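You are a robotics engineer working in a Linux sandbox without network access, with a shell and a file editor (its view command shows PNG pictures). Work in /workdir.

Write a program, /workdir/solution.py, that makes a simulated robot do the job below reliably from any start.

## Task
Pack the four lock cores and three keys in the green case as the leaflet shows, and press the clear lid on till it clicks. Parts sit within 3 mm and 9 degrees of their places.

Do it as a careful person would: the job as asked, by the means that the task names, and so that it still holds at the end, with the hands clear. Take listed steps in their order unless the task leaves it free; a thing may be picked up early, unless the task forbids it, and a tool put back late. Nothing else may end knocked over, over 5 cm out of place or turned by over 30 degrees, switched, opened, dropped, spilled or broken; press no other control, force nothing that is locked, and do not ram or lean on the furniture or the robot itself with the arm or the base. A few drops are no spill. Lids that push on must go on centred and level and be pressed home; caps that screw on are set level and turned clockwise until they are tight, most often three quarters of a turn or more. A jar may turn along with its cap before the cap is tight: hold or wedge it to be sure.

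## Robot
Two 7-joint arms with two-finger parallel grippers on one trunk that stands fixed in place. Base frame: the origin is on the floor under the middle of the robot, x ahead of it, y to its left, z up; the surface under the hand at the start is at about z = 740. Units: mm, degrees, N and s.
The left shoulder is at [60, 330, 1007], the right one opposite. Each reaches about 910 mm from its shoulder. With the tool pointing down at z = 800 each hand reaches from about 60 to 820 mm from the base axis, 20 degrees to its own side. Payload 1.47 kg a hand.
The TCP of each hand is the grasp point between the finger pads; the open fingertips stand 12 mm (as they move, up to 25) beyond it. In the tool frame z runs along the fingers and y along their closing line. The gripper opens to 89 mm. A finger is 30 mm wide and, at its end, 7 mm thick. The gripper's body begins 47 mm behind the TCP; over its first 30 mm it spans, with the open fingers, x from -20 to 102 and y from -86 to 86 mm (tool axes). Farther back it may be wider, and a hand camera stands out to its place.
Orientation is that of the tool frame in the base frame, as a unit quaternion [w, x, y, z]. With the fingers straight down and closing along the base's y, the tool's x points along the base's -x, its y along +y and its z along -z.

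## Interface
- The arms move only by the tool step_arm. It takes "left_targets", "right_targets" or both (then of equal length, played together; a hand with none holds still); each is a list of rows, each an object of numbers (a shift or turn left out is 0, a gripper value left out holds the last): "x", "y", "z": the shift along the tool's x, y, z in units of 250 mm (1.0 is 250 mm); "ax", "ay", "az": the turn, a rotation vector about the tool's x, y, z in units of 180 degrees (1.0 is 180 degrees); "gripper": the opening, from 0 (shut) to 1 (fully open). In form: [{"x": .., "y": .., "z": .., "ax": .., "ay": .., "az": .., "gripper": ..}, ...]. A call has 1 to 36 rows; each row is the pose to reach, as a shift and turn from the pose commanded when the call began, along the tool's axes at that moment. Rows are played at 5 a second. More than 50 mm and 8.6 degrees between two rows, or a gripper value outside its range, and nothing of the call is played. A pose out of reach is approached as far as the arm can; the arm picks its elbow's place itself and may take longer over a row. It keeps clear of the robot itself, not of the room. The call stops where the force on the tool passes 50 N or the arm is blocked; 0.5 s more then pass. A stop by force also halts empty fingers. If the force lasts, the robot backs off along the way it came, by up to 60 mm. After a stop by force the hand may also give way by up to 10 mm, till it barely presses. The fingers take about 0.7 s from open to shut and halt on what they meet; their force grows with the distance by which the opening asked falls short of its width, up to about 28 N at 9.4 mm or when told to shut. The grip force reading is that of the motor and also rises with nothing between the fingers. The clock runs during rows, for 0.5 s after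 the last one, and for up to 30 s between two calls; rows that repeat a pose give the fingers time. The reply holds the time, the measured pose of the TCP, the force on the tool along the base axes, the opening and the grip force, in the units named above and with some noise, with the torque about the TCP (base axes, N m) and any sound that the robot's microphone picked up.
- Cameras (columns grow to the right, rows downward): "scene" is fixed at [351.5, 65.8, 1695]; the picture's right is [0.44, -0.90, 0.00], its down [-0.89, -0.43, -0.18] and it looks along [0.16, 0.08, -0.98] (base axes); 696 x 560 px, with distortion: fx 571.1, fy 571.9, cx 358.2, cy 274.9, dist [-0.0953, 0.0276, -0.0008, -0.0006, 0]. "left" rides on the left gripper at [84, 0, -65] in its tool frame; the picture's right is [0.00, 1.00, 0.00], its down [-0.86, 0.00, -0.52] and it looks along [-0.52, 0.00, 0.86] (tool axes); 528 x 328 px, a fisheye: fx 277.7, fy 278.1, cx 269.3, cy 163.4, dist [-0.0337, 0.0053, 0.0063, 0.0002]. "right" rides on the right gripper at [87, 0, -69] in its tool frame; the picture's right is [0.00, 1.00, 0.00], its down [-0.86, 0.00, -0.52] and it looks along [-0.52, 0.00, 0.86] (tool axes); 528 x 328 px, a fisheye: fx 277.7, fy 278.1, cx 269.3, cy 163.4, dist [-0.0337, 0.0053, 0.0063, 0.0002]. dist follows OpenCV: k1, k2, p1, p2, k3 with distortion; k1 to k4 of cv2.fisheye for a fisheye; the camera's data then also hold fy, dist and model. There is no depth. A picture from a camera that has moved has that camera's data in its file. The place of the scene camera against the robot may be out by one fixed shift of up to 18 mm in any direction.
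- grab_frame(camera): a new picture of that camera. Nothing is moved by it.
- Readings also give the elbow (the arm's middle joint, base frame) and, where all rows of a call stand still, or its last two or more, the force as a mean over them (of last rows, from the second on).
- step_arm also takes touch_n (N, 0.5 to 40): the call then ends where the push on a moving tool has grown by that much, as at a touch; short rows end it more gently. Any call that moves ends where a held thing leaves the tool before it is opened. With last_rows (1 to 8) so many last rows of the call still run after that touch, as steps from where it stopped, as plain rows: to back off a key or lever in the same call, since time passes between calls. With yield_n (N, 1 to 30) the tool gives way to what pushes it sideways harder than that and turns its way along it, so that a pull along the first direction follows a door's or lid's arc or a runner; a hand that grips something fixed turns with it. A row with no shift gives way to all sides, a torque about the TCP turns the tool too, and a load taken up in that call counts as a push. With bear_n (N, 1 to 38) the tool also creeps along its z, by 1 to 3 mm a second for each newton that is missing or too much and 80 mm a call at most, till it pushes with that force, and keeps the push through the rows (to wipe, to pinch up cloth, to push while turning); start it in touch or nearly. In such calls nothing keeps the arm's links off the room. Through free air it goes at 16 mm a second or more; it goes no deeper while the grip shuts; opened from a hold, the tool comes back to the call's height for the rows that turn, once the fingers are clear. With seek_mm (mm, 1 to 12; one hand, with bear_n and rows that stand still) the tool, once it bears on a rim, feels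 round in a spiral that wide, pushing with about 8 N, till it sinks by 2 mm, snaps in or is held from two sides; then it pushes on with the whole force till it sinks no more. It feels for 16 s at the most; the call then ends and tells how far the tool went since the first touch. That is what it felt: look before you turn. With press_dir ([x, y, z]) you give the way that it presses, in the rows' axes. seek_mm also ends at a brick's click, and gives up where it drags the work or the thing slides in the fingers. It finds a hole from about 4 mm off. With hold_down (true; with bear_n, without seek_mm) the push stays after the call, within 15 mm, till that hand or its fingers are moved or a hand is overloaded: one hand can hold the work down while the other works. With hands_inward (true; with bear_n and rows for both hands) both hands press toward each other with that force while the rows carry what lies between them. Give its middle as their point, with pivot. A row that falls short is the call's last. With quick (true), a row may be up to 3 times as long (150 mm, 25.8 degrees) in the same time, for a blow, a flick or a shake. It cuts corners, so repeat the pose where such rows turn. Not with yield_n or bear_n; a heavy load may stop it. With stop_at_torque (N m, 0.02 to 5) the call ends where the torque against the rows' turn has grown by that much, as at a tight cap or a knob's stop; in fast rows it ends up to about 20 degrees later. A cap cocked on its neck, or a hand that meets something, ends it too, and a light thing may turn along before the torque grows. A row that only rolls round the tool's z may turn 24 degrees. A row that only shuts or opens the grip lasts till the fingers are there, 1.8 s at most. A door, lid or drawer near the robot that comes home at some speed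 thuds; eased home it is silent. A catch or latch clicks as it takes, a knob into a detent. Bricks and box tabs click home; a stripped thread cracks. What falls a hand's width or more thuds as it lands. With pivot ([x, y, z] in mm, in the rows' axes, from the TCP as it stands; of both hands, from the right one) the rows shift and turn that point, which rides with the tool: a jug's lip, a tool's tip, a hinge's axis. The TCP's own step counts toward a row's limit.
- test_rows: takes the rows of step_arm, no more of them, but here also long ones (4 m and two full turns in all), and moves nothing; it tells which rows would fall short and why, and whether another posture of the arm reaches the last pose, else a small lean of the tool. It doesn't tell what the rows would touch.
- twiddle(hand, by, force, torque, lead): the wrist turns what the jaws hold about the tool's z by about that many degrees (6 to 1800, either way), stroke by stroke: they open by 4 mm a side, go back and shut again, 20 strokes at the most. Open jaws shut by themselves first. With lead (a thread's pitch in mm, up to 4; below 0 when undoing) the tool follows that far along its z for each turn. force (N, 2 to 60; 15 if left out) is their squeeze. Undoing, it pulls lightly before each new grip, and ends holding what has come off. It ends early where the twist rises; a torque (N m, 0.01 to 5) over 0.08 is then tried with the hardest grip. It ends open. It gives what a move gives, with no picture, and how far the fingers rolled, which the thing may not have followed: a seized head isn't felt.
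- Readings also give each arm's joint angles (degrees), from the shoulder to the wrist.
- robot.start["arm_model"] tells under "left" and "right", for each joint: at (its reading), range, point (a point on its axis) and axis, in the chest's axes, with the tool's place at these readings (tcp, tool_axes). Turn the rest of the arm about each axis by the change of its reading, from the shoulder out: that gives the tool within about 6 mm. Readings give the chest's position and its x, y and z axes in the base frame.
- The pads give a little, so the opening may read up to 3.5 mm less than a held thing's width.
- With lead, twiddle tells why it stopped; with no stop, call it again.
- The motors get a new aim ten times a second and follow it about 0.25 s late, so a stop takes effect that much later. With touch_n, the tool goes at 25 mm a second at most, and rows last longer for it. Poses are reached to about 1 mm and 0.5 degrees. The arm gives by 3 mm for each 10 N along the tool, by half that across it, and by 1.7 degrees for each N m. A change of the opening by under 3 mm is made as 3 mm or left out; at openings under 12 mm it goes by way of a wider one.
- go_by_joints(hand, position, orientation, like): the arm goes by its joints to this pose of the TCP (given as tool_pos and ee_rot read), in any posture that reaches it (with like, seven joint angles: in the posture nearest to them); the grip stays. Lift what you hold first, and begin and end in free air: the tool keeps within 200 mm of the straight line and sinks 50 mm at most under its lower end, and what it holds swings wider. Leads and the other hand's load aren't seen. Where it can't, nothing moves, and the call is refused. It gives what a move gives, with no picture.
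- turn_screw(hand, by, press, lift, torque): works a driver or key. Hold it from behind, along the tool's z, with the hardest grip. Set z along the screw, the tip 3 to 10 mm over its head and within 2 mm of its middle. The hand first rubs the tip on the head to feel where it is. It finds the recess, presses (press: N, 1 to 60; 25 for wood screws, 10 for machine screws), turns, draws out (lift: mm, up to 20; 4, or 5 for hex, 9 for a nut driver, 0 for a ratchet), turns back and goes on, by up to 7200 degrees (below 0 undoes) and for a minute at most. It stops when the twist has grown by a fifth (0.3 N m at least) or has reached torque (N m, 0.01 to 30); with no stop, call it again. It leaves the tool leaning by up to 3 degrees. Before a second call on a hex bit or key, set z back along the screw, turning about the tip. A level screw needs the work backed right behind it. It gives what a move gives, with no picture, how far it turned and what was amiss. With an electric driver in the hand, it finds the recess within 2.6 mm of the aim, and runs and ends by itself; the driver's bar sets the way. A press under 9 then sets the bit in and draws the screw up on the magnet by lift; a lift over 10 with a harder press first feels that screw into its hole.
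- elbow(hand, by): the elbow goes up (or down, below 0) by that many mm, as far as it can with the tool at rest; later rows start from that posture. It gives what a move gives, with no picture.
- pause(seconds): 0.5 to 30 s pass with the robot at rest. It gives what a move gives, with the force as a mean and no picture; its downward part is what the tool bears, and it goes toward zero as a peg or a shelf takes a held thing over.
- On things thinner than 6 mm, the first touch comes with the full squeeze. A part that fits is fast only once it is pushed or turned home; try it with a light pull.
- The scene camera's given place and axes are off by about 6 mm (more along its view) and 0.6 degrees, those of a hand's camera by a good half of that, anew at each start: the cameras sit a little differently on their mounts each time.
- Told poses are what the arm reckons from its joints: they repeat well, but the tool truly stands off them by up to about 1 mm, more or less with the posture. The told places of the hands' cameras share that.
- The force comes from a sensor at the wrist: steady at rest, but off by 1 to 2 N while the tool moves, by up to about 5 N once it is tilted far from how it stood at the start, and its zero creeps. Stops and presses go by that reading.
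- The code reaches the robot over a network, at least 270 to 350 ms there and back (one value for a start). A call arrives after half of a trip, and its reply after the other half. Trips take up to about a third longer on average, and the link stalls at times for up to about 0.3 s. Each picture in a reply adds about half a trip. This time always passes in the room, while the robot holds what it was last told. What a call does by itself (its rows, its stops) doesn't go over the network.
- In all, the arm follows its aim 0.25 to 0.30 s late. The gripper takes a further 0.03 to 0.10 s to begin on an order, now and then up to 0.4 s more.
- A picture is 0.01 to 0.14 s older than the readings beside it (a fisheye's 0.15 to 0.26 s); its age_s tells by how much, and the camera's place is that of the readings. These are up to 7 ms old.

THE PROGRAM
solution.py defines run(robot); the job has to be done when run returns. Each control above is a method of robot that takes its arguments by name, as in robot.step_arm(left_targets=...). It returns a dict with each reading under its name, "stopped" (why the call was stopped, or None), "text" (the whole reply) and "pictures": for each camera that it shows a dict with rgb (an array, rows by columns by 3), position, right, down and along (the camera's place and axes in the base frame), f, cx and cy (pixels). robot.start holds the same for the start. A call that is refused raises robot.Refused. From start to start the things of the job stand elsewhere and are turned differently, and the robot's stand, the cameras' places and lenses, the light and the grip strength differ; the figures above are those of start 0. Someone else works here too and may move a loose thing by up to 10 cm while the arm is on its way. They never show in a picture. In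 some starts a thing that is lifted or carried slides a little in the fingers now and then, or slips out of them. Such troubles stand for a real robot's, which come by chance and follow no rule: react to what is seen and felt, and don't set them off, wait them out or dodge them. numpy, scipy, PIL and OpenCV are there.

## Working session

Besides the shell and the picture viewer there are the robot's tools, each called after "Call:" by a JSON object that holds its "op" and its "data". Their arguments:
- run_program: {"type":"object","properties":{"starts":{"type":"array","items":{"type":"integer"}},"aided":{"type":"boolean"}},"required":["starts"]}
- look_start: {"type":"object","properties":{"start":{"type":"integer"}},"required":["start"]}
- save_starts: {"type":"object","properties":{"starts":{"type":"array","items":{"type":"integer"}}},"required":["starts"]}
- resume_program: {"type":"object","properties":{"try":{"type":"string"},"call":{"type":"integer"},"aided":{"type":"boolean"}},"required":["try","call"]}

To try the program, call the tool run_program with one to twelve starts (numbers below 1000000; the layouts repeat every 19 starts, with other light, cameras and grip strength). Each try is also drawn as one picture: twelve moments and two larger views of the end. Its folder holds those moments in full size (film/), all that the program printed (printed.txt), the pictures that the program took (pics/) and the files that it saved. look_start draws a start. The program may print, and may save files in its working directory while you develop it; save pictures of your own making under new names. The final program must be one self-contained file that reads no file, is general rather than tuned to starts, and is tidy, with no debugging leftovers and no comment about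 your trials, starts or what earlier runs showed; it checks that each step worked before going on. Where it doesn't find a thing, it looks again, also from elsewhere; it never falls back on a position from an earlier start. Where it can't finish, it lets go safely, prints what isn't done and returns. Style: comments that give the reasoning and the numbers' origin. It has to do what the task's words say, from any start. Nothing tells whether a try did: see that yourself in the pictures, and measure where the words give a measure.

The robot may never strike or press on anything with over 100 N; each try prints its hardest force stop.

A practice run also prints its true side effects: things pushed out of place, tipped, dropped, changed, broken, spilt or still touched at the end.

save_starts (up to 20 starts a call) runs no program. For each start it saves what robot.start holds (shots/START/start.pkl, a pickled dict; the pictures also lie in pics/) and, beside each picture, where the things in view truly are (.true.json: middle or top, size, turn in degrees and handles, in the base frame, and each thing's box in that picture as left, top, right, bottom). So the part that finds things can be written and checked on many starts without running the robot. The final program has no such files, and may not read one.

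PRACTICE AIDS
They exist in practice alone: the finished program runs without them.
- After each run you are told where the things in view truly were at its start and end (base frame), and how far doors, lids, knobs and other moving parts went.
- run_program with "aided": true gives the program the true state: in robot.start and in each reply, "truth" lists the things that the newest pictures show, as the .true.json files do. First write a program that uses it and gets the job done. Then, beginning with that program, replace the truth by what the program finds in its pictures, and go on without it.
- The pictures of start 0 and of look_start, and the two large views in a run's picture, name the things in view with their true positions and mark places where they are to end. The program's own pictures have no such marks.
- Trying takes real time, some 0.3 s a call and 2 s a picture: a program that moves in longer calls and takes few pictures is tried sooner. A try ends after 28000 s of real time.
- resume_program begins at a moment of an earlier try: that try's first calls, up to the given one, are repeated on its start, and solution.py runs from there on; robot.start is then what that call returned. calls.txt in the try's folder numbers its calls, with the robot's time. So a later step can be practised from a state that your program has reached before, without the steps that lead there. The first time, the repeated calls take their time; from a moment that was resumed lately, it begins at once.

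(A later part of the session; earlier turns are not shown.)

```bash
cd /workdir/dev; cat p4_things.py
```

```text
# ---------------------------------------------------------------- what is in the way

# An upright obstacle that reaches down to the table: a rectangle, grown all round by a radius.
Block = namedtuple("Block", "x y yaw half_x half_y top radius")


def block(frame, middle, half, top):
    return Block(*frame((*middle, 0))[:2], frame.yaw, *half, top, 0)


def distances(blocks, points):
    """The distance (below 0: depth) of each point to each block."""
    x, y, yaw, half_x, half_y, top, radius = np.array(blocks, np.float32).T[..., None]
    points = np.asarray(points, np.float32).reshape(-1, 3)
    dx, dy, above = points[:, 0] - x, points[:, 1] - y, points[:, 2] - top
    cos, sin = np.cos(np.radians(yaw)), np.sin(np.radians(yaw))
    u, v = np.abs(dx * cos + dy * sin) - half_x, np.abs(dy * cos - dx * sin) - half_y
    aside = np.hypot(np.maximum(u, 0), np.maximum(v, 0)) + np.minimum(np.maximum(u, v), 0) - radius
    return np.where((aside > 0) & (above > 0), np.hypot(aside, above), np.maximum(aside, above))


class Room:
    """The kit's fixtures and the board's neighbours, placed by the case, and the loose things."""

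    def __init__(self, case):
        self.things = []
        self.place(case)

    def place(self, case):
        self.case = level((*case.p[:2], FOAM), case.yaw)
        self.board = board = self.case @ Pose((-CASE_ON_BOARD[0], -CASE_ON_BOARD[1], BOARD - FOAM))
        self.leaflet = board @ Pose((148, 0, TABLE - BOARD))  # as near as it can stand, till it is seen
        self.floors = [block(board, (0, 0), (2000, 2000), TABLE), block(board, (0, 0), BOARD_HALF, BOARD)]
        self.foam, self.base = block(case, (0, 0), (26, 59), FOAM), block(case, (0, 0), (29.5, 62.5), 762)
        self.jig = [block(case, (0, y), (38.5, 12), 755.5) for y in (40, -40)] + [block(case, (0, 0), (17, 71.5), 755.5)]
        self.holders = [block(case, (x, 150), (13, 42), 763) for x in (35, -25)]
        self.stands = [block(case, (-25, -138), (8, 41), 763), block(case, (35, -138), (8, 14), 763)]
        self.neighbours = [block(board, (0, 540), (140, 180), 786), block(board, (0, 540), (120, 150), 895),
                           block(board, (40, -520), (200, 150), 781)]  # basket, its heap, folded shirts

    def blocks(self, without=None):
        return (self.floors + [self.foam, self.base] + self.jig + self.holders + self.stands + self.neighbours
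                + [thing.block() for thing in self.things if thing is not without and not thing.lost])

    def gaps(self, points, blocks):
        """How far the points stay from each block, and from the leaflet, which leans back 20 degrees."""
        paper = self.leaflet.inverse()(points) @ (turn(Y, 20) @ -X)
        return np.r_[distances(blocks, points).min(1), paper.min()]

    def heights(self, points, without=None):
        """What a thing would rest on under each point. Blocks are taken 2 mm slim: a thing that
        touches a wall lies beside it."""
        blocks = self.blocks(without)
        under = distances(blocks, points * [1, 1, 0]) < -2
        return (under * np.array([[b.top] for b in blocks])).max(0).reshape(points.shape[:-1])

    def bare(self, points, height, room):
        """Where a thing could rest at this height with so much room round its middle."""
        on = distances([self.floors[1], self.foam], points * [1, 1, 0])
        ground = {TABLE: on[0] > 4, BOARD: (on[0] < 2) & (on[1] > 0), FOAM: on[1] < 0}[height]
        others = self.stands + self.neighbours + [t.block() for t in self.things if t.packed or isinstance(t, Lid)]
        ground &= distances(others + [self.base] * (height != FOAM), points * [1, 1, 0]).min(0) > room
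        return (ground & (self.leaflet.inverse()(points)[..., 0].ravel() < -room)).reshape(points.shape[:-1])

    def free_spots(self, thing):
        """Places on the bare table in front of the board, to set a thing down in between."""
        spots = [self.board((-200, y, TABLE - BOARD)) for y in (40, -40, 120, -120, 200)]
        return [spot for spot in spots if all(np.linalg.norm((other.middle - spot)[:2]) > 40 + thing.size + other.size
                                              for other in self.things if other is not thing and not other.packed)]


# ---------------------------------------------------------------- the things to pack

# Where a thing can be pinched, in its own frame: the point between the pads, their closing line,
# what the jaws then read, and how far up the pads the point should be. rough: only to move it.
Hold = namedtuple("Hold", "point axis width bite rough")
# A hand's pose on a Hold, in the thing's frame. low: the fingertips go down to the ground.
Grip = namedtuple("Grip", "tool width opening cost rough low")


def resting(tilts, spins=(0,), step=15):
    """Attitudes, with the thing spun about its own z, tipped by tilt, and headed every way."""
    return [turn(Z, yaw) @ turn(Y, tilt) @ turn(Z, spin) for tilt in tilts for spin in spins for yaw in range(0, 360, step)]


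class Thing:
    """Its frame has the origin in the middle of its top, and z up, as it stands in the case."""
    spins = (0, 180)  # turns about z that leave it looking the same
    shorts = (0, 4, 8)  # how far short of its seat it may be let go, to sink by itself
    distance, grain = 85, 3.0  # from the TCP for a close look; step of a search
    inside = np.zeros((0, 3))  # points of a known colour
    packed, lost, snags = False, False, 0

    def __init__(self, pose):
        self.pose = pose
        self.centre = -self.height / 2 * Z
        self.box = np.array([(-self.half[0], -self.half[1], -self.height), (*self.half, 0)])
        self.size = np.linalg.norm(self.box[1] - self.centre)
        self.decoys = []  # places where something else was taken for it

    @property
    def upright(self):
        return self.pose.R[2, 2] > 0.95

    @property
    def middle(self):
        return self.pose(self.centre)

    @property
    def points(self):
        return np.vstack([solid.edges.points for solid in self.solids])

    def about(self, middle, R):
        return Pose(middle - R @ self.centre, R)

    def standing_on(self, spot, R):
        return self.about(spot - ((self.points - self.centre) @ R[2]).min() * Z, R)

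    def block(self):
        points = self.pose(self.points)
        middle, size, yaw = cv2.minAreaRect(points[:, :2].astype(np.float32))
        return Block(*middle, yaw, size[0] / 2, size[1] / 2, points[:, 2].max(), 0)

    def alike(self, pose):
        return [pose @ level((0, 0, 0), spin) for spin in self.spins]

    def edges(self, eye):
        """The edges that show to an eye; both in the thing's frame."""
        shown = []
        for solid in self.solids:
            shown.append(solid.seen_from(eye))
            for other in self.solids:
                if other is not solid:
                    shown[-1] = shown[-1][~other.hides(shown[-1].points, eye)]
        return sum(shown[1:], shown[0])


class Core(Thing):
    name, half, height = "lock core", (8.3, 8.3), 27
    depth, push = 15, 20  # mm into the foam; N to seat it
    spins = range(0, 360, 15)
    solids = [Solid(disc(8.2), -2.5, 0, shiny=True), Solid(disc(6.05), -27, -1, shiny=True)]
    LYING = 84  # the thin end sags by 6 degrees
    rests = [[np.eye(3)], resting([LYING]) + [turn(Y, 180)], resting([30, 62, 100, 115])]

    def block(self):
        return Block(*self.pose.p[:2], 0, 0, 0, self.pose.p[2], 8.3) if self.upright else super().block()


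class Key(Thing):
    height, depth, push = 48, 21, 15
    rests = [[turn(Y, -3)], resting([90]), resting([78, 102]) + resting([75, 90, 105], [90]),
             resting([60, 125], [0, 90]) + resting([80, 100], [-40, 40])]

    def __init__(self, pose, brass):
        self.name, self.half, self.brass = *(("brass key", (1.45, 10.8)) if brass else ("black key", (2.5, 10.8))), brass
        super().__init__(pose)
        flat = Pose(R=np.array([Y, Z, X]).T)
        # Right halves of the head (a plate with its corners cut off), the shoulder and the blade.
        self.solids = [Solid(half + [(-y, z) for y, z in half[::-1]], -thick, thick, flat) for half, thick in (
            ([(6.4, -20.5), (10.8, -16.1), (10.8, -4.1), (6.7, 0)], self.half[0]),
            ([(5, -25), (5, -19)], 1.15), ([(1.6, -48), (3.6, -45.5), (3.6, -24)], 1.1))]
        self.inside = np.array([(0, y, z) for y in (-7, 0, 7) for z in (-7, -11, -15)] + [(0, 0, z) for z in range(-44, -20, 6)] * brass, float)

    def tint(self, colour):
        warmth = colour[..., 0] - colour[..., 2]
        if self.brass:
            return np.clip((warmth - 0.45) / 0.25 + np.maximum(colour[..., 0] - 5.3, 0) * 4, 0, 1)
        return np.clip((4.55 - colour.mean(-1)) / 0.3, 0, 1) * np.clip((0.25 - np.abs(warmth)) / 0.15, 0, 1)


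class Lid(Thing):
    name, half, height = "lid", (29.4, 62.3), 47
    depth, push, shorts = 15, 44, (0,)
    distance, grain, WALL = 115, 5.0, 2.4
    solids = [Solid(corners((-29.4, -62.3), half)[[0, 2, 3, 1]], -47, -0.2)]
    rests = [resting([0], step=10)[:18], resting([90], step=10) + resting([180], step=10)[:18],
             resting([15, 30, 75, 105, 165], step=10) + resting([12, 90], [90], 10)]

    def edges(self, eye):
        """It is clear, so all of its edges show; but the rim shows by its inside where the wall is seen from within."""
        edges = rectangle((0, 0, -0.2), self.half, (8, 16))
        for axis, sign in itertools.product((0, 1), (1, -1)):
            out, along = sign * np.eye(3)[axis], np.eye(3)[1 - axis] * (self.half[1 - axis] - self.WALL)
            within = eye @ out < self.half[axis] and eye[2] > -self.height
            middle = out * (self.half[axis] - self.WALL * within) - self.height * Z
            edges += line(middle - along, middle + along, (16, 8)[axis])
        outline = self.solids[0].seen_from(eye)
        return edges + outline[np.abs(outline.along[:, 2]) > 0.9][1::3]


# ---------------------------------------------------------------- finding a thing's pose

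def likeness(thing, views, middles, turns, slack):
    """How like the thing the pictures look at each of many poses that are near one another, 0 to 1:
    the share of its edges that show, and its colour. One score for each view; nan if out of sight."""
    mean, scores = thing.about(middles.mean(0), turns[0]), []
    for view in views:
        edges = thing.edges(mean.inverse()(view.camera.p))
        along = view.project(mean(edges.points + edges.along)) - view.project(mean(edges.points))
        directions = np.round(np.degrees(np.arctan2(along[:, 0], along[:, 1])) / 15).astype(int) % 12
        points = (np.vstack([edges.points, thing.inside]) - thing.centre) @ turns.transpose(0, 2, 1) @ view.camera.R
        pixels = view.lens(np.float32(points) + np.float32((middles - view.camera.p) @ view.camera.R)[:, None])
        columns, rows = (np.clip(pixels[..., i] + 0.5, 0, view.free.shape[1 - i] - 1).astype(np.int32) for i in (0, 1))
        count = len(directions)
        values = view.edge_maps(slack)[directions, rows[:, :count], columns[:, :count]]
        seen = (values >= 0).sum(1)
        score = np.maximum(values, 0).sum(1) / np.maximum(seen, 1)
        if len(thing.inside):
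            score *= 0.5 + 0.5 * thing.tint(np.log(view.rgb[rows[:, count:], columns[:, count:]] + 10)).mean(1)
        scores.append(np.where(seen > 0.4 * count, score, np.nan))
    return np.array(scores)


def consensus(scores):
    """One score from those of the views. What few views see counts for less."""
    return np.nansum(scores, 0) / (np.isfinite(scores).sum(0) + 0.15)


def polish(thing, views, pose, slack, rng):
    """A better pose nearby and its likeness, by trying random changes that get smaller."""
    middle, R = pose(thing.centre), pose.R
    for scale in (1, 0.7, 0.45, 0.3, 0.2):
        changes = rng.normal(size=(150, 6)) * scale * (np.arange(150) > 0)[:, None]
        middles = middle + 0.6 * thing.grain * changes[:, :3]
        turns = Rotation.from_rotvec(changes[:, 3:] * thing.grain / thing.size).as_matrix() @ R
        scores = consensus(likeness(thing, views, middles, turns, int(slack * scale)))
        best = np.argsort(-scores)[:4]
        middle, R = middles[best].mean(0), Rotation.from_matrix(turns[best]).mean().as_matrix()
    return scores.max(), thing.about(middle, R)


def search(thing, views, room, middle, half, attitudes):
    """The best (likeness, pose) of the thing, resting in one of these attitudes within half of middle."""
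    spots = Chart((*middle[:2], 0), (half, half), thing.grain).points.reshape(-1, 3)
    ground = Chart((*middle[:2], 0), (half + thing.size + 6,) * 2, 1.0)
    heights, low = room.heights(ground.points, thing), ground.points[0, 0]
    taken = [other.middle for other in room.things if other is not thing and other.name == thing.name and not other.lost]
    for place in taken + thing.decoys:
        spots = spots[np.linalg.norm((spots - place)[:, :2], axis=1) > 11]
    slack, found, cells = round(thing.grain * 0.7), [], np.round(spots - low).astype(int)
    for R in attitudes:
        points = (thing.points[::3] - thing.centre) @ R.T
        x, y = np.round(points[:, :2]).astype(int).T
        middles = spots + np.outer((heights[cells[:, :1] + x, cells[:, 1:2] + y] - points[:, 2]).max(1), Z)
        scores = consensus(likeness(thing, views, middles, R[None], slack))
        found += [(scores[i], thing.about(middles[i], R)) for i in np.argsort(-scores)[:4]]
    starts, rng = [], np.random.default_rng(0)
    for _, pose in sorted(found, key=lambda pair: -pair[0]):
        if len(starts) < 10 and all(pose.gap(other)[0] > 2 * thing.grain or pose.gap(other)[1] > 20 for other in starts):
            starts.append(pose)
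    return max((polish(thing, views, pose, slack, rng) for pose in starts), key=lambda pair: pair[0])
```

```bash
cd /workdir/dev; cat old/p5_job_v1.py
```

```text
# ---------------------------------------------------------------- planning

CRUISE = 826  # nothing of the kit is higher than the lid on the case, at 808
Plan = namedtuple("Plan", "cost hand grip pick place goal final")


class Planner:
    """Chooses poses and ways that the arms reach and that keep clear of the room."""

    def __init__(self, room, hands):
        self.room, self.hands = room, hands

    def cost(self, hand, pose, opening, blocks):
        """How unhandy a pose is: leaning, near the arm's limits or near things. Infinite if it won't do."""
        if not hand.reaches(pose) or not hand.reaches(self.raised(pose, opening)):
            return np.inf
        gaps = self.room.gaps(pose(gripper_skin(round(opening))), blocks)
        if gaps.min() < 2:
            return np.inf
        lean, stretch = np.degrees(np.arccos(np.clip(-pose.R[2, 2], -1, 1))), hand.stretch(pose)
        return (lean / 10 + np.maximum(7 - gaps, 0).sum() + max(stretch - 590, 0) / 20 + max(400 - stretch, 0) / 30
                + max(abs(hand.winding(pose) - 180) - 130, 0) / 20)

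    def plans(self, thing, goals, final, favourite, held=None):
        """Ways to bring the thing to one of the goals, pairs of a pose and its cost; the best first.
        held is the hand and the grip, if it is in a hand already."""
        plans, everything, others = [], self.room.blocks(), self.room.blocks(without=thing)
        starts = thing.alike(thing.pose) if thing.upright else [thing.pose]
        for hand, grip in [held] if held else itertools.product(self.hands, thing.grips()):
            if grip.rough and final:
                continue
            picks = [(0, hand.aim)] if held else [(self.cost(hand, pose, grip.opening, everything), pose)
                                                  for pose in (start @ grip.tool for start in starts)]
            picks = [pick for pick in picks if pick[0] < np.inf]
            if not picks:
                continue
            choices = []
            for goal, extra in goals:
                place = goal @ grip.held
                if place.R[2, 2] < -0.3:  # leaning further, the arm would sweep the table
                    extra += self.cost(hand, place, thing.letting_go(grip), others) + grip.cost + (hand is not favourite)
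                    choices += [Plan(cost + extra + abs(hand.winding(pick) - hand.winding(place)) / 200,
                                     hand, grip, pick, place, goal, final) for cost, pick in picks if extra < np.inf]
            plans += sorted(choices, key=lambda plan: plan.cost)[:3]
        return sorted(plans, key=lambda plan: plan.cost)

    @staticmethod
    def raised(pose, opening, load=(), height=CRUISE):
        """The pose, lifted till the gripper and its load (points in the tool frame) are that high."""
        lowest = pose(np.vstack([gripper_skin(round(opening)), np.reshape(load, (-1, 3))]))[:, 2].min()
        return pose.shifted(max(height - lowest, 0) * Z)

    def viewpoint(self, hand, target, like, distance, opening, suits=lambda sight: True):
        """A pose with the target ahead of the fingers, as like the given attitude as can be.
        suits is asked about the direction from the target to the camera."""
        outward = np.cross(unit((target - hand.shoulder) * [1, 1, 0]), Z)
        changes = itertools.product(range(0, 41, 5), range(-180, 180, 20), range(-60, 41, 10))
        for lean, spin, tilt in sorted(changes, key=lambda c: c[0] + abs(c[1]) / 4 + abs(c[2])):
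            R = turn(outward, lean) @ turn(Z, spin) @ like @ turn(Y, -tilt)
            pose = Pose(target - R @ (10, 0, distance), R)
            if (R[2, 2] < -0.72 and suits(unit(pose(CAMERA) - target)) and hand.reaches(pose)
                    and hand.reaches(self.raised(pose, opening))
                    and self.room.gaps(pose(gripper_skin(round(opening))), self.room.blocks()).min() > 12):
                return pose
        return None

    def ways(self, hand, start, goal, opening, thing=None, load=()):
        """Lists of poses that lead up, over and down to the goal: straight, higher, or with the
        turn made in the open, in front of the case."""
        points, blocks = np.vstack([gripper_skin(round(opening)), np.reshape(load, (-1, 3))]), self.room.blocks(thing)
        a, b = (self.raised(pose, opening, load) for pose in (start, goal))
        least = min(10, *(self.room.gaps(pose(points), blocks).min() - 1 for pose in (a, b)))
        middle = (a.p + b.p) / 2
        detours = [[], [Pose(middle + 50 * Z, a.R), Pose(middle + 50 * Z, b.R)]]
        for ahead, up in ((-60, 30), (-160, 70)):
            spot = [self.room.board.p[0] + ahead, np.clip(middle[1], -150, 150), max(a.p[2], b.p[2]) + up]
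            detours.append([Pose(spot, a.R), Pose(spot, b.R)])
        for detour in detours:
            if all(hand.stretch(pose) < REACH + 6 and self.room.gaps(pose(points), blocks).min() > least
                   for pose in hand.path(a, detour + [b], 25)):
                yield [pose for pose in [a] + detour + [b] if min(pose.gap(start)[0], pose.gap(goal)[0]) > 1] + [goal]


# ---------------------------------------------------------------- the job

class Lost(Trouble):
    """A thing is not where it was thought to be."""


class Job:
    def __init__(self, robot):
        self.robot = robot
        self.hands = [Hand(robot, "left"), Hand(robot, "right")]
        self.busy = None  # the one arm that is not parked
        self.room = self.planner = None
        self.held = None  # the thing in the busy hand, and the grip
        self.done = []

    # ---- moving about

    @staticmethod
    def parking(hand):
        """Beside the board and well above it, clear of the other arm and of the scene camera's view."""
        return Pose((580, 440 * hand.sign, 990), attitude(90 * hand.sign))

    def park(self):
        hand, self.busy = self.busy, None
        if hand is not None:
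            self.travel(hand, self.parking(hand))
            self.busy = None
            if abs(hand.joints[2]) > 25:
                hand.reset_posture(self.parking(hand))

    def take_turn(self, hand):
        if self.busy not in (None, hand):
            self.park()
        self.busy = hand

    def load(self):
        if self.held is None:
            return None, ()
        thing, grip = self.held
        return thing, grip.held.inverse()(skin(*thing.box, 12))

    def travel(self, hand, goal):
        self.take_turn(hand)
        hand.raise_elbow()
        for way in self.planner.ways(hand, hand.aim, goal, hand.opening, *self.load()):
            if hand.can_follow(way):
                return hand.move(*way)
        raise Trouble(f"no clear way for the {hand.side} arm")

    def look(self, hand):
        """A picture from the hand, less what is hidden by its load and by the things in the case."""
        view = hand.look()
        if self.held is not None and not isinstance(self.held[0], Lid):
            view.hide(hand.pose(self.load()[1]))
        return view

    def look_at(self, hand, target, like, distance, suits=lambda sight: sight[2] > 0.6):
        """A list with one picture of the target, or with none if the hand can't get there."""
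        pose = self.planner.viewpoint(hand, target, like, distance, hand.opening, suits)
        if pose is None:
            return []
        self.travel(hand, pose)
        return [self.look(hand)]

    # ---- finding things

    def find_kit(self):
        for hand in self.hands:
            hand.reset_posture(self.parking(hand))
        board = find_board([View(self.robot.grab_frame(camera="scene")["pictures"]["scene"])])
        for hand, x in itertools.product(self.hands, (520, 400)):
            if board is None:
                hand.move(Pose((x, 120 * hand.sign, 1080), attitude(90 * hand.sign, -15)))
                board = find_board([hand.look()])
                hand.move(self.parking(hand))
        if board is None:
            raise Trouble("the kit's board was not found")
        self.room = Room(board @ Pose((*CASE_ON_BOARD, FOAM - BOARD)))
        self.planner = Planner(self.room, self.hands)

    def calibrate(self, hand):
        """The camera sits some millimetres off its told place: look at the case from all round."""
        yaw = 90 * hand.sign
        for distance, reach in ((170, 60), (220, 110)):
            spots = [spot_case(view, self.room.case, reach)
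                     for view in self.look_at(hand, self.room.case.p, attitude(yaw, -25), distance)]
            if not spots or spots[0] is None:
                continue
            self.room.place(spots[0])
            views = []
            for like in (attitude(yaw, -20), attitude(yaw, 10), attitude(180, -10), attitude(-yaw)):
                views += self.look_at(hand, self.room.case.p, like, distance / 2)
            result = calibrate(views, self.room.case)
            if result is not None:
                hand.mount, hand.case = result
                return self.room.place(hand.case)
        raise Trouble(f"the {hand.side} hand's camera did not find the case")

    def sweep(self, hand, shift):
        """Pictures from above of this hand's half of the table."""
        views, board = [], self.room.board
        self.take_turn(hand)
        if hand.opening < 80:
            self.rise(hand)
            hand.set_opening(FULL_OPENING)
        for y in (0, 110, 220, 330):
            target = board((-30 + shift[0], (y + shift[1]) * hand.sign, 0))
            views += self.look_at(hand, target, attitude(90 * hand.sign, -20), 190)
        for view in views:
            view.camera = view.camera.shifted((self.room.case.p - hand.case.p) * [1, 1, 0])  # the arms differ a little
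        return views

    def take_stock(self, views):
        """Replaces the record of the loose cores and the lid by what these pictures show."""
        room, middle, half = self.room, self.room.board((-70, 0, 0)), (230, 375)
        room.leaflet = find_leaflet(views, room.board) or room.leaflet
        room.things = [thing for thing in room.things if thing.packed or isinstance(thing, Key)]
        missing = len(HOLES) - sum(isinstance(thing, Core) for thing in room.things)
        room.things += filter(None, [find_lid(views, room, middle, half)])
        if missing:
            room.things += find_cores(views, room, middle, half)[:missing]
        log("stock", [(t.name[-4:], t.middle.round().astype(int).tolist(), int(t.upright)) for t in room.things if not t.packed and not isinstance(t, Key)])

    def survey(self, attempt):
        """Looks over the table again, each time from other places."""
        shift = [(0, 0), (-90, -55), (50, 30), (-140, 0)][attempt % 4]
        hands = sorted(self.hands, key=lambda hand: hand is not self.busy)
        self.take_stock([view for hand in hands for view in self.sweep(hand, shift)])

    # ---- handling

    def rise(self, hand, height=CRUISE):
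        goal = self.planner.raised(hand.aim, hand.opening, self.load()[1], height)
        if goal.p[2] > hand.aim.p[2] + 0.5:
            hand.move(goal, step=25)

    def choose(self, thing, seat):
        """The best plan that the robot can follow: into the seat, else to a handier pose on the table."""
        into = [(pose.shifted(short * Z), short / 3) for short in thing.shorts for pose in thing.alike(seat)]
        stages = [(into, True)] + [([(pose, 0) for pose in poses], False)
                                   for poses in thing.in_between(self.room.free_spots(thing))]
        for goals, final in stages:
            plans = self.planner.plans(thing, goals, final, self.busy)
            for plan in plans[:12]:
                self.take_turn(plan.hand)
                over = [self.planner.raised(pose, plan.grip.opening) for pose in (plan.pick, plan.place)]
                if plan.hand.can_follow([over[0], plan.pick, over[0], over[1], plan.place]):
                    log("plan", thing.name, plan.hand.side, "final", final, "cost", round(plan.cost, 1), "pick", att(plan.pick), "place", att(plan.place), "goal", (plan.goal.p - self.room.case.p).round(1))
                    return plan
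                log("refused", plan.hand.side, att(plan.pick), att(plan.place))
        return None

    def inspect(self, thing, plan):
        """Measures the thing from two sides, last from about where the hand will take it."""
        target = thing.pose.p
        hand = plan.hand if plan else min(self.hands, key=lambda h: np.linalg.norm(target - h.shoulder))
        self.take_turn(hand)
        self.rise(hand)
        hand.set_opening(plan.grip.opening if plan else 40)
        last = self.planner.viewpoint(hand, target, plan.pick.R if plan else attitude(90 * hand.sign), thing.distance, hand.opening, lambda s: s[2] > 0.7)
        if last is None:
            raise Trouble(f"the {thing.name} can't be looked at")
        other = unit(last(CAMERA) - target)
        views = self.look_at(hand, target, last.R, thing.distance, lambda s: s[2] > 0.8 and s @ other < 0.88)
        self.travel(hand, last)
        before = thing.pose
        if not thing.measure(views + [self.look(hand)], self.room):
            raise Lost(f"the {thing.name} is not where it was")
        log("measured", (thing.pose.p - before.p).round(1), thing.pose.p.round(1), round(before.gap(thing.pose)[1], 1))

    def pick(self, thing, plan):
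        hand, grip = plan.hand, plan.grip
        self.travel(hand, self.planner.raised(plan.pick, hand.opening, height=min(CRUISE, thing.block().top + 25)))
        if abs(hand.opening - grip.opening) > 3:
            hand.set_opening(grip.opening)
        self.look(hand); log("hover")
        if not hand.feel(plan.pick, 5, 5) and hand.pose.gap(plan.pick)[0] > 2.5:
            raise Lost(f"the fingers met something on the way to the {thing.name}")
        hand.set_opening(0)
        log("gripped", hand.opening, hand.squeeze, hand.force, "off", (hand.pose.p - plan.pick.p).round(1))
        if isinstance(thing, Core) and not thing.upright and abs(hand.opening - Core.BODY) < 1.5:
            thing.pose, thing.flange_known = Core.lying(thing.middle, thing.middle[2] - 7.1, heading(-thing.pose.R[:, 2])), True
            raise Trouble("that was the core's thin end")
        if not -2 < hand.opening - grip.width < (12 if grip.rough and grip.width > 20 else 1.5):
            raise Lost(f"the grip on the {thing.name} reads {hand.opening} mm")
        self.held = thing, grip
        self.look(hand); log("in hand")
        self.rise(hand)
        self.look(hand); log("lifted", hand.opening)
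        self.check_hold(hand)

    def check_hold(self, hand):
        thing, grip = self.held
        if hand.opening < 0.6 * grip.width:
            raise Lost(f"the {thing.name} slipped out of the fingers")

    def let_go(self, hand):
        thing, grip = self.held
        hand.set_opening(thing.letting_go(grip))
        thing.pose, self.held = hand.pose @ grip.held.inverse(), None

    def set_down(self, plan):
        """Sets the held thing down by touch."""
        hand, thing = plan.hand, self.held[0]
        self.travel(hand, plan.place.shifted(25 * Z))
        self.check_hold(hand)
        hand.feel(plan.place.shifted(8 * Z), 4, 5) and hand.feel(plan.place.shifted(-10 * Z), 3, 1.2)
        log("set down", (hand.pose.p - plan.place.p).round(1), hand.force, hand.opening)
        self.let_go(hand)
        thing.pose, thing.flange_known = plan.goal, True
        self.rise(hand)

    def aim_at_case(self, hand):
        """The case's pose as this arm reckons it in this posture."""
        view = self.look(hand)
        for thing in self.room.things:
            if thing.packed:
                view.hide(thing.pose(corners((*thing.box[0][:2], thing.depth - thing.height), thing.box[1])))
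        case, agreement = fit_case([view], hand.case)
        log("case", (case.p - hand.case.p).round(1), round(case.yaw - hand.case.yaw, 2), round(agreement, 2))
        return (case if agreement > 0.5 and case.gap(hand.case)[0] < 5 else hand.case), view

    def insert(self, plan):
        """Puts the held thing into its seat. Where it lands on the rim instead, it is lifted
        and tried a little aside, mostly along the pads, where it may have slid."""
        hand, (thing, grip) = plan.hand, self.held
        self.travel(hand, self.planner.raised(plan.place, hand.opening, self.load()[1]))
        self.check_hold(hand)
        case, view = self.aim_at_case(hand)
        goal = case @ self.room.case.inverse() @ plan.goal
        place = goal @ grip.held
        way_in = case.p[2] - (goal.p[2] - thing.height)
        along, across = unit(np.cross(place.R[:, 1], Z)), unit(place.R[:, 1] * [1, 1, 0])
        hand.move(place.shifted((hand.aim.p[2] - place.p[2]) * Z))
        hand.feel(place.shifted((way_in + 6) * Z), 4, 5)
        rim = 2.0  # how deep the thing may seem to be while it is still on the rim
        for a, b in SEARCH:
            spot = place.shifted(a * along + b * across)
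            hand.move(spot.shifted((hand.aim.p[2] - spot.p[2]) * Z))
            arrived = hand.feel(spot, 7, 1.5)
            self.check_hold(hand)
            depth = way_in - (hand.pose.p[2] - spot.p[2])
            log("poke", a, b, arrived, round(depth, 1), "of", round(way_in, 1), hand.force, hand.stopped)
            if arrived or depth > rim + 4:
                self.let_go(hand)
                thing.pose = goal.shifted((case.p[2] + thing.height - thing.depth - goal.p[2]) * Z)
                return
            rim = depth if (a, b) == SEARCH[0] else max(rim, depth)
            hand.move(hand.aim.shifted((3 + max(depth, 0)) * Z))
        raise Trouble(f"the {thing.name} did not go into its seat")

    def touch_top(self, hand, top):
        """Comes down with shut fingers till they touch; returns how far above top (a pose) that was."""
        hand.feel(top.shifted(4 * Z), 3, 3) and hand.feel(top.shifted(-5 * Z), 2.5, 1)
        return hand.pose.p[2] - top.p[2]

    def press_home(self, hand, thing):
        """Feels with the shut fingertips how high the thing stands, and presses it down if need be.
        Returns how far it then stands above its seat."""
        self.rise(hand, thing.pose.p[2] + 20)
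        hand.set_opening(0)
        tips = corners((-15, -7, fingertip(0)), (15, 7, fingertip(0))) @ hand.aim.R.T
        top = Pose(thing.pose.p - tips[tips[:, 2] < tips[:, 2].min() + 0.5].mean(0), hand.aim.R)
        hand.move(top.shifted(20 * Z))
        proud = self.touch_top(hand, top)
        log("felt", round(proud, 1), hand.force)
        clicks = isinstance(thing, Lid)
        if -3 < proud < 13 and (clicks or proud > 1.5):
            for _ in range(25):  # the arm gives 0.3 mm per N, so each step adds about 5 N
                hand.play([hand.aim.shifted(-1.5 * Z)], tolerance=20)
                log("press", hand.force, round(hand.pose.p[2] - top.p[2], 1), hand.heard, hand.stopped)
                if hand.stopped or abs(hand.force[2]) > thing.push - 4 or (clicks and "snap" in hand.heard):
                    break
            hand.move(top.shifted((max(proud, 0) + 5) * Z))
            proud = self.touch_top(hand, top)
            log("felt again", round(proud, 1))
        self.rise(hand)
        return proud

    def recover(self):
        """Gets the busy hand empty and up."""
        hand = self.busy
        if hand is None:
            return
        if self.held is not None and hand.opening > 0.6 * self.held[1].width:
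            thing, grip = self.held
            self.rise(hand)
            for poses in thing.in_between(self.room.free_spots(thing)):
                for plan in self.planner.plans(thing, [(pose, 0) for pose in poses], False, hand, (hand, grip))[:1]:
                    return self.set_down(plan)
        self.held = None
        if hand.squeeze > 5 and hand.opening > 1:
            hand.set_opening(hand.opening + 8)
        self.rise(hand)

    def pack(self, name, seat):
        """Brings one thing of this name into its seat (a pose in the case's frame)."""
        surveys = 0
        for _ in range(12):
            loose = [thing for thing in self.room.things if thing.name == name and not thing.packed]
            try:
                if not loose:
                    raise Lost(f"no {name} is in sight")
                thing = min(loose, key=lambda t: (not t.upright, t.snags, -t.pose.p[1]))
                thing.snags += 1
                self.inspect(thing, self.choose(thing, self.room.case @ seat))
                plan = self.choose(thing, self.room.case @ seat)
                if plan is None:
                    raise Lost(f"no way to take the {thing.name}")
                self.pick(thing, plan)
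                if isinstance(thing, Lid) and plan.grip.rough:
                    grip = plan.grip._replace(held=plan.grip.tool) if plan.hand.opening > 63 else plan.grip
                    self.held = thing, grip
                    goals = [(pose, 0) for pose in thing.in_between(self.room.free_spots(thing))[0]]
                    plan = self.planner.plans(thing, goals, False, plan.hand, (plan.hand, grip))[0]
                if not plan.final:
                    self.set_down(plan)
                    thing.snags = -1
                    continue
                plan.hand.heard = ""
                self.insert(plan)
                proud = self.press_home(plan.hand, thing)
                if -5 < proud < 2.5 and (name != "lid" or "snap" in plan.hand.heard):
                    thing.packed = True
                    return
                raise Lost(f"the {name} is not in its seat ({proud:+.0f} mm)")
            except Trouble as trouble:
                print(f"{trouble}; trying again")
                self.recover()
                if isinstance(trouble, Lost):
                    surveys += 1
                    if surveys > 3: break
                    self.survey(surveys)
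        raise Trouble(f"gave up on a {name}")

    def run(self):
        self.find_kit()
        views = []
        for hand in self.hands[::-1]:
            self.calibrate(hand)
            if not self.room.things:
                self.room.things = [Key(self.room.case @ Pose(top, turn(Y, -3)), brass) for top, brass in KEY_STANDS]
            views += self.sweep(hand, (0, 0))
        self.take_stock(views)
        for name, seat in STEPS:
            self.pack(name, seat)
            self.done.append(name)
        self.park()


STEPS = ([(Core.name, Pose(hole + (Core.height - Core.depth) * Z)) for hole in HOLES]
         + [(name, Pose(slot + (Key.height - Key.depth) * Z)) for name, slot in zip(["black key"] * 2 + ["brass key"], SLOTS)]
         + [(Lid.name, Pose((Lid.height - Lid.depth) * Z))])
KEY_STANDS = [((-27.4, -110, 21), False), ((-27.4, -165, 21), False), ((32.6, -137.3, 21), True)]
SEARCH = ([(0, 0), (2, 0), (-2, 0), (0, 1.5), (0, -1.5), (4, 0), (-4, 0), (2, 1.5), (-2, -1.5), (2, -1.5), (-2, 1.5)]
          + [(a * sign, 0) for a in (6, 8, 10) for sign in (1, -1)])


def run(robot):
    job = Job(robot)
    try:
        job.run()
        print("The cores and keys are packed and the lid has clicked.")
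    except (Trouble, robot.Refused) as trouble:
        print(f"Stopped: {trouble}. Not done: {', '.join(name for name, _ in STEPS[len(job.done):]) or 'parking'}.")
        try:
            job.recover()
            job.park()
        except (Trouble, robot.Refused) as trouble:
            print(f"The hand could not be cleared: {trouble}.")
```

```bash
cd /workdir/dev; sed -n 70,400p old/p4_things.py
```

```text
# ---------------------------------------------------------------- the things to pack

# A way to hold a thing. tool: the hand in the thing's frame as it shuts; held: the same once
# it has shut; width: what the jaws then read; opening: before; rough: only good for moving it.
Grip = namedtuple("Grip", "tool held width opening cost rough")


def pinch(point, R, width, bite, aside=0.0):
    """The tool pose that has the point between the pads, bite mm up from the fingertips."""
    return Pose(np.array(point) - R @ (aside, 0, fingertip(width) - bite), R)


class Thing:
    """Its frame has the origin in the middle of its top, and z up, as it stands in the case."""
    spins = (0, 180)  # turns about z that leave it looking the same
    shorts = (0,)  # how far short of its seat it may be let go, to sink by itself
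    distance = 85  # from the TCP to the thing's top, for a close look
    packed, snags = False, 0

    def __init__(self, pose):
        self.pose = pose

    @property
    def upright(self):
        return self.pose.R[2, 2] > 0.95

    @property
    def middle(self):
        return self.pose((0, 0, -self.height / 2))

    @property
    def box(self):
        return (-self.half[0], -self.half[1], -self.height), (*self.half, 0)

    def block(self):
        points = self.pose(corners(*self.box))
        middle, size, yaw = cv2.minAreaRect(points[:, :2].astype(np.float32))
        return Block(*middle, yaw, size[0] / 2, size[1] / 2, points[:, 2].max(), 0)

    def alike(self, pose):
        return [pose @ level((0, 0, 0), spin) for spin in self.spins]

    def letting_go(self, grip):
        """The opening that frees it."""
        return max(self.release, grip.width + 6)

    def in_between(self, spots):
        """Lists of poses to set it down in, if it can't go into the case at once; best first."""
        return []


class Core(Thing):
    name, half, height = "lock core", (8.5, 8.5), 27
    depth, release, push = 15, 22.5, 20  # mm into the foam; opening to let go; N to seat it
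    spins, shorts = range(0, 360, 15), (0, 4, 8)
    FLANGE, BODY, SAG = 16.4, 12.2, 6  # as the jaws read; lying, the thin end sags by 6 degrees
    flange_known = False

    @classmethod
    def lying(cls, middle, ground, flange_heading):
        return Pose((*middle[:2], ground + 7.1), turn(Z, flange_heading) @ turn(Y, 90 - cls.SAG)) @ Pose((0, 0, 13.5))

    def block(self):
        return Block(*self.pose.p[:2], 0, 0, 0, self.pose.p[2], 8.5) if self.upright else super().block()

    def in_between(self, spots):
        standing = [pose for spot in spots for pose in self.alike(Pose(spot + self.height * Z))]
        lying = [self.lying(spot, spot[2], yaw) for spot in spots[:1] for yaw in range(0, 360, 15)]
        return [standing] if self.upright else [standing, lying]

    def grips(self):
        flange = np.array([0, 0, -1.2])
        if self.upright:
            tools = [pinch(flange, attitude(0, pitch), self.FLANGE, 7.5) for pitch in range(-30, 31, 10)]
            return [Grip(tool, tool, self.FLANGE, 30, 0, False) for tool in tools]
        grips, own, yaw = [], self.pose.inverse(), heading(self.pose.R[:, 2])
        for side, pitch in itertools.product((0, 180), (-25, -12, 0, 12, 18, 25)):
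            # The flange's middle is 8.3 mm over the ground, so a leaning pad takes it near its low corner.
            aside = np.sign(pitch) * max(15 - 3.1 / max(np.sin(np.radians(abs(pitch))), 0.1), 0)
            tool = own @ pinch(self.pose(flange), attitude(yaw + side, pitch), self.FLANGE, 4 if pitch else 6.5, aside)
            grips.append(Grip(tool, tool, self.FLANGE, 28, 0, True))
        # By its ends, beside a wall. If the jaws stand a little askew, it turns to fit them.
        for side, skew, aside in itertools.product((90, -90), (0, 12, -12), (0, 5, -5, 9, -9, 12, -12)):
            tool, held = (own @ pinch(self.middle, attitude(yaw + side + a), self.height, 5.5, aside) for a in (skew, 0))
            grips.append(Grip(tool, held, self.height, 36, 4 + abs(aside) / 4 + abs(skew) / 6, True))
        return grips

    def edges(self, view, pose):
        """The face's rim, and below it the outline of the body."""
        eye = heading(pose.inverse()(view.camera.p))
        side = 6.05 * spoke(eye + 90)
        edges = arc((0, 0, 0), 8.05, 24) + arc((0, 0, -self.height), 6.05, 8, eye - 80, 160)
        for flank in (side, -side):
            edges += line(flank - 13 * Z, flank - self.height * Z, 6)
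        return edges.placed(pose)

    def measure(self, views, room):
        """Finds it again in close views and measures its pose; tells whether it is there."""
        return self.measure_standing(views) if self.upright else self.measure_lying(views)

    def measure_standing(self, views):
        # At the board's edge, only two close views tell whether it is on the board or on the table.
        starts = []
        for height in {TABLE + self.height, BOARD + self.height, round(self.pose.p[2])}:
            chart = Chart((*self.pose.p[:2], height), (36, 36), 1.0)
            starts += [point for _, point, _ in sorted(peaks(chart, chart.vote(views, face_score, 4), 0.5),
                                                       key=lambda peak: -peak[0])[:2]]
        fits = [fit_edges(views, lambda n, view: self.edges(view, Pose(n)), start, (2, 2, 2), (3, 2, 1.5))
                for start in starts if np.linalg.norm((start - self.pose.p)[:2]) < 17]
        place, agreement = max(fits, key=lambda fit: fit[1], default=(None, 0))
        if agreement > 0.45:
            self.pose = Pose(place)
        return agreement > 0.45

    def measure_lying(self, views):
        ground, middle, yaw = self.middle[2] - 7.1, self.middle, heading(self.pose.R[:, 2])
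        for half, grain, turns in ((40, 1.5, np.arange(-90, 90, 10)), (24, 0.5, np.arange(-10, 11, 2))):
            chart = Chart((*middle[:2], ground + 11), (half, half), grain)
            scores = chart.vote(views, lambda c, colour: streak_score(c, colour, yaw + turns), 1, int(grain > 1))
            index, row, column = np.unravel_index(scores.argmax(), scores.shape)
            middle, yaw = chart.points[row, column], yaw + turns[index]
        if scores.max() < 0.6:
            return False
        ends = [self.lying(middle, ground, yaw + end) for end in (0, 180)]
        clearness = np.array([[flange_score(view, pose) for pose in ends] for view in views])
        self.pose = ends[0 if self.flange_known else clearness[clearness.all(1)].sum(0).argmax()]
        return True


def flange_score(view, pose):
    """How clearly the flange of a lying core stands out from its body at this end; 0 if unseen."""
    eye, steps = heading(pose.inverse()(view.camera.p)), np.arange(-3, 3.1, 0.5)
    ears = [arc((0, 0, z), 8.3, 5, eye + first, 70) for z in (0, -2.5) for first in (55, -125)]
    ears += [line(8.3 * spoke(eye + a) + Z, 8.3 * spoke(eye + a) - 3.5 * Z, 3) for a in (90, -90)]
    ears, shifts = sum(ears[1:], ears[0]), np.array([(0, y, z) for y in steps for z in steps])
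    tries = Edges((ears.points + shifts[:, None]).reshape(-1, 3), np.tile(ears.along, (len(shifts), 1)))
    _, _, sharp, seen = edge_profiles(view, tries.placed(pose), np.zeros(1))
    return seen.all() * np.minimum(sharp, 12).reshape(len(shifts), -1).mean(1).max()


def find_cores(views, room, middle, half):
    """The loose cores in a patch of the room, the clearest first."""
    found, headings = [], np.arange(0, 180, 15)
    for ground in (TABLE, BOARD, FOAM):
        faces, streaks = (Chart((*middle[:2], ground + up), half, 1.5) for up in (Core.height, 11))
        bare = room.bare(faces.points, ground, 4)
        if ground != FOAM:  # there, each slot looks like a keyway
            for score, point, _ in peaks(faces, bare * faces.vote(views, face_score, 10), 0.9):
                found.append((score, Core(Pose(point))))
        scores = streaks.vote(views, lambda chart, colour: streak_score(chart, colour, headings), 12)
        for score, point, index in peaks(streaks, bare * scores, 0.9):
            found.append((score, Core(Core.lying(point, ground, headings[index]))))
    cores = []
    for _, core in sorted(found, key=lambda pair: -pair[0]):
        if all(np.linalg.norm((core.middle - other.middle)[:2]) > 16 for other in cores):
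            cores.append(core)
    return cores


class Key(Thing):
    height, depth, release, push = 48, 21, 14, 15

    def __init__(self, pose, brass):
        super().__init__(pose)
        self.name, self.half = ("brass key", (1.45, 10.8)) if brass else ("black key", (2.5, 10.8))
        # The head is a plate 20.5 mm high with its corners cut off.
        self.head = np.array([(a * self.half[0], b * y, z) for y, z in ((6.7, 0), (10.8, -4.1), (10.8, -16.1), (6.4, -20.5))
                              for a in (-1, 1) for b in (-1, 1)])

    def grips(self):
        width = 2 * self.half[0]
        tools = [pinch((0, 0, -9), attitude(90, pitch), width, 5) for pitch in range(-35, 36, 5)]
        return [Grip(tool, tool, width, 20, 0, False) for tool in tools]

    def edges(self, view, pose, like):
        """The head's top, and its outline as seen at the pose like."""
        ring, edges = self.head[outline(view, like(self.head))], rectangle((0, 0, 0), (self.half[0], 6.7), (3, 5))
        for a, b in zip(ring, np.roll(ring, -1, 0)):
            edges += line(a, b, int(np.linalg.norm(b - a) / 2.5) + 1)
        return edges.placed(pose)

    def measure(self, views, room):
        fits = [fit_edges(views, lambda n, view: self.edges(view, self.pose.shifted(n), self.pose),
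                          (*shift, 0), (2, 2, 1), (3, 2, 1.5)) for shift in itertools.product((0, -2.5, 2.5), repeat=2)]
        shift, agreement = max(fits, key=lambda fit: fit[1])
        if agreement > 0.5:
            self.pose = self.pose.shifted(shift)
        return agreement > 0.5


class Lid(Thing):
    name, half, height = "lid", (29.4, 62.3), 47
    depth, release, push = 15, 72, 44
    distance, WALL = 115, 2.4

    def in_between(self, spots):
        return [[level(spot + self.height * Z, yaw) for spot in spots for yaw in (0, 180)]]

    def grips(self):
        grips, width = [], 2 * self.half[0]
        for pitch, along in itertools.product(range(-35, 36, 5), (0, 20, -20)):
            tool = pinch((0, along, -11), attitude(90, pitch), width, 10)
            grips += [Grip(tool, tool, width, opening, abs(along) / 6 + (76 - opening) / 5, False) for opening in (76, 70)]
        # Out of reach otherwise: with the closing line tilted, the light lid tips to fit the pads.
        for pitch, roll in itertools.product(range(-30, 31, 15), (12, -12, 20, -20, 28, -28)):
            tool, held = (pinch((0, 0, -14 - deeper), attitude(90, pitch, tilt), width, 10)
                          for tilt, deeper in ((roll, 0), (0, abs(roll) / 2)))
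            grips.append(Grip(tool, held, width, 88, 3, True))
        return grips

    def edges(self, view, pose, like):
        """The top's edges, and the rim: its outside where the wall is seen from outside, else its inside."""
        eye, edges = like.inverse()(view.camera.p), rectangle((0, 0, -0.2), self.half, (8, 16))
        for axis, sign in itertools.product((0, 1), (1, -1)):
            out, along = sign * np.eye(3)[axis], np.eye(3)[1 - axis] * (self.half[1 - axis] - self.WALL)
            middle = out * (self.half[axis] - self.WALL * (eye @ out < self.half[axis])) - self.height * Z
            edges += line(middle - along, middle + along, (16, 8)[axis])
        return edges.placed(pose)

    def measure(self, views, room):
        lid = find_lid(views, room, self.middle, (30, 30))
        if lid is None:
            return False
        fits = [fit_edges(views, lambda n, view: self.edges(view, start @ level(n[:3], n[3]), start),
                          (0, 0, 0, 0), (4, 4, 1, 3), (6, 4, 2.5, 1.5)) + (start,) for start in (lid.pose, self.pose)]
        numbers, agreement, start = max(fits, key=lambda fit: fit[1])
        if agreement > 0.45:
            self.pose = start @ level(numbers[:3], numbers[3])
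        return agreement > 0.45


def find_lid(views, room, middle, half):
    """The lid where the edges of its top and of its rim are all seen best, or None."""
    best = 0.84, None
    for ground in (BOARD, TABLE):
        charts = [Chart((*middle[:2], ground + up), np.array(half) + 70, 2.0) for up in (0, Lid.height)]
        edges = sum(chart.vote(views, edge_score, 2) for chart in charts) / 2
        ground_points = charts[0].points * [1, 1, 0]
        on_board, off_case = (distances([b], ground_points).reshape(edges.shape[1:]) for b in (room.floors[1], room.base))
        allowed = (on_board < 5 if ground == BOARD else on_board > 25) & (off_case > 15)
        allowed &= room.leaflet.inverse()(ground_points)[..., 0] < -20
        allowed &= (np.abs(ground_points - middle)[..., :2] < half).all(-1)
        for yaw in range(0, 180, 5):
            rim = rectangle((0, 0, 0), Lid.half, (5, 10)).placed(level((0, 0, 0), yaw))
            score = allowed * np.mean([charts[0].at(edges[round(heading(along) / 15) % 12], point)
                                       for point, along in zip(rim.points, rim.along)], 0)
            if score.max() > best[0]:
                place = charts[1].points[score > score.max() - 0.01].mean(0)
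                best = score.max(), Lid(level(place, yaw))
    return best[1]
```

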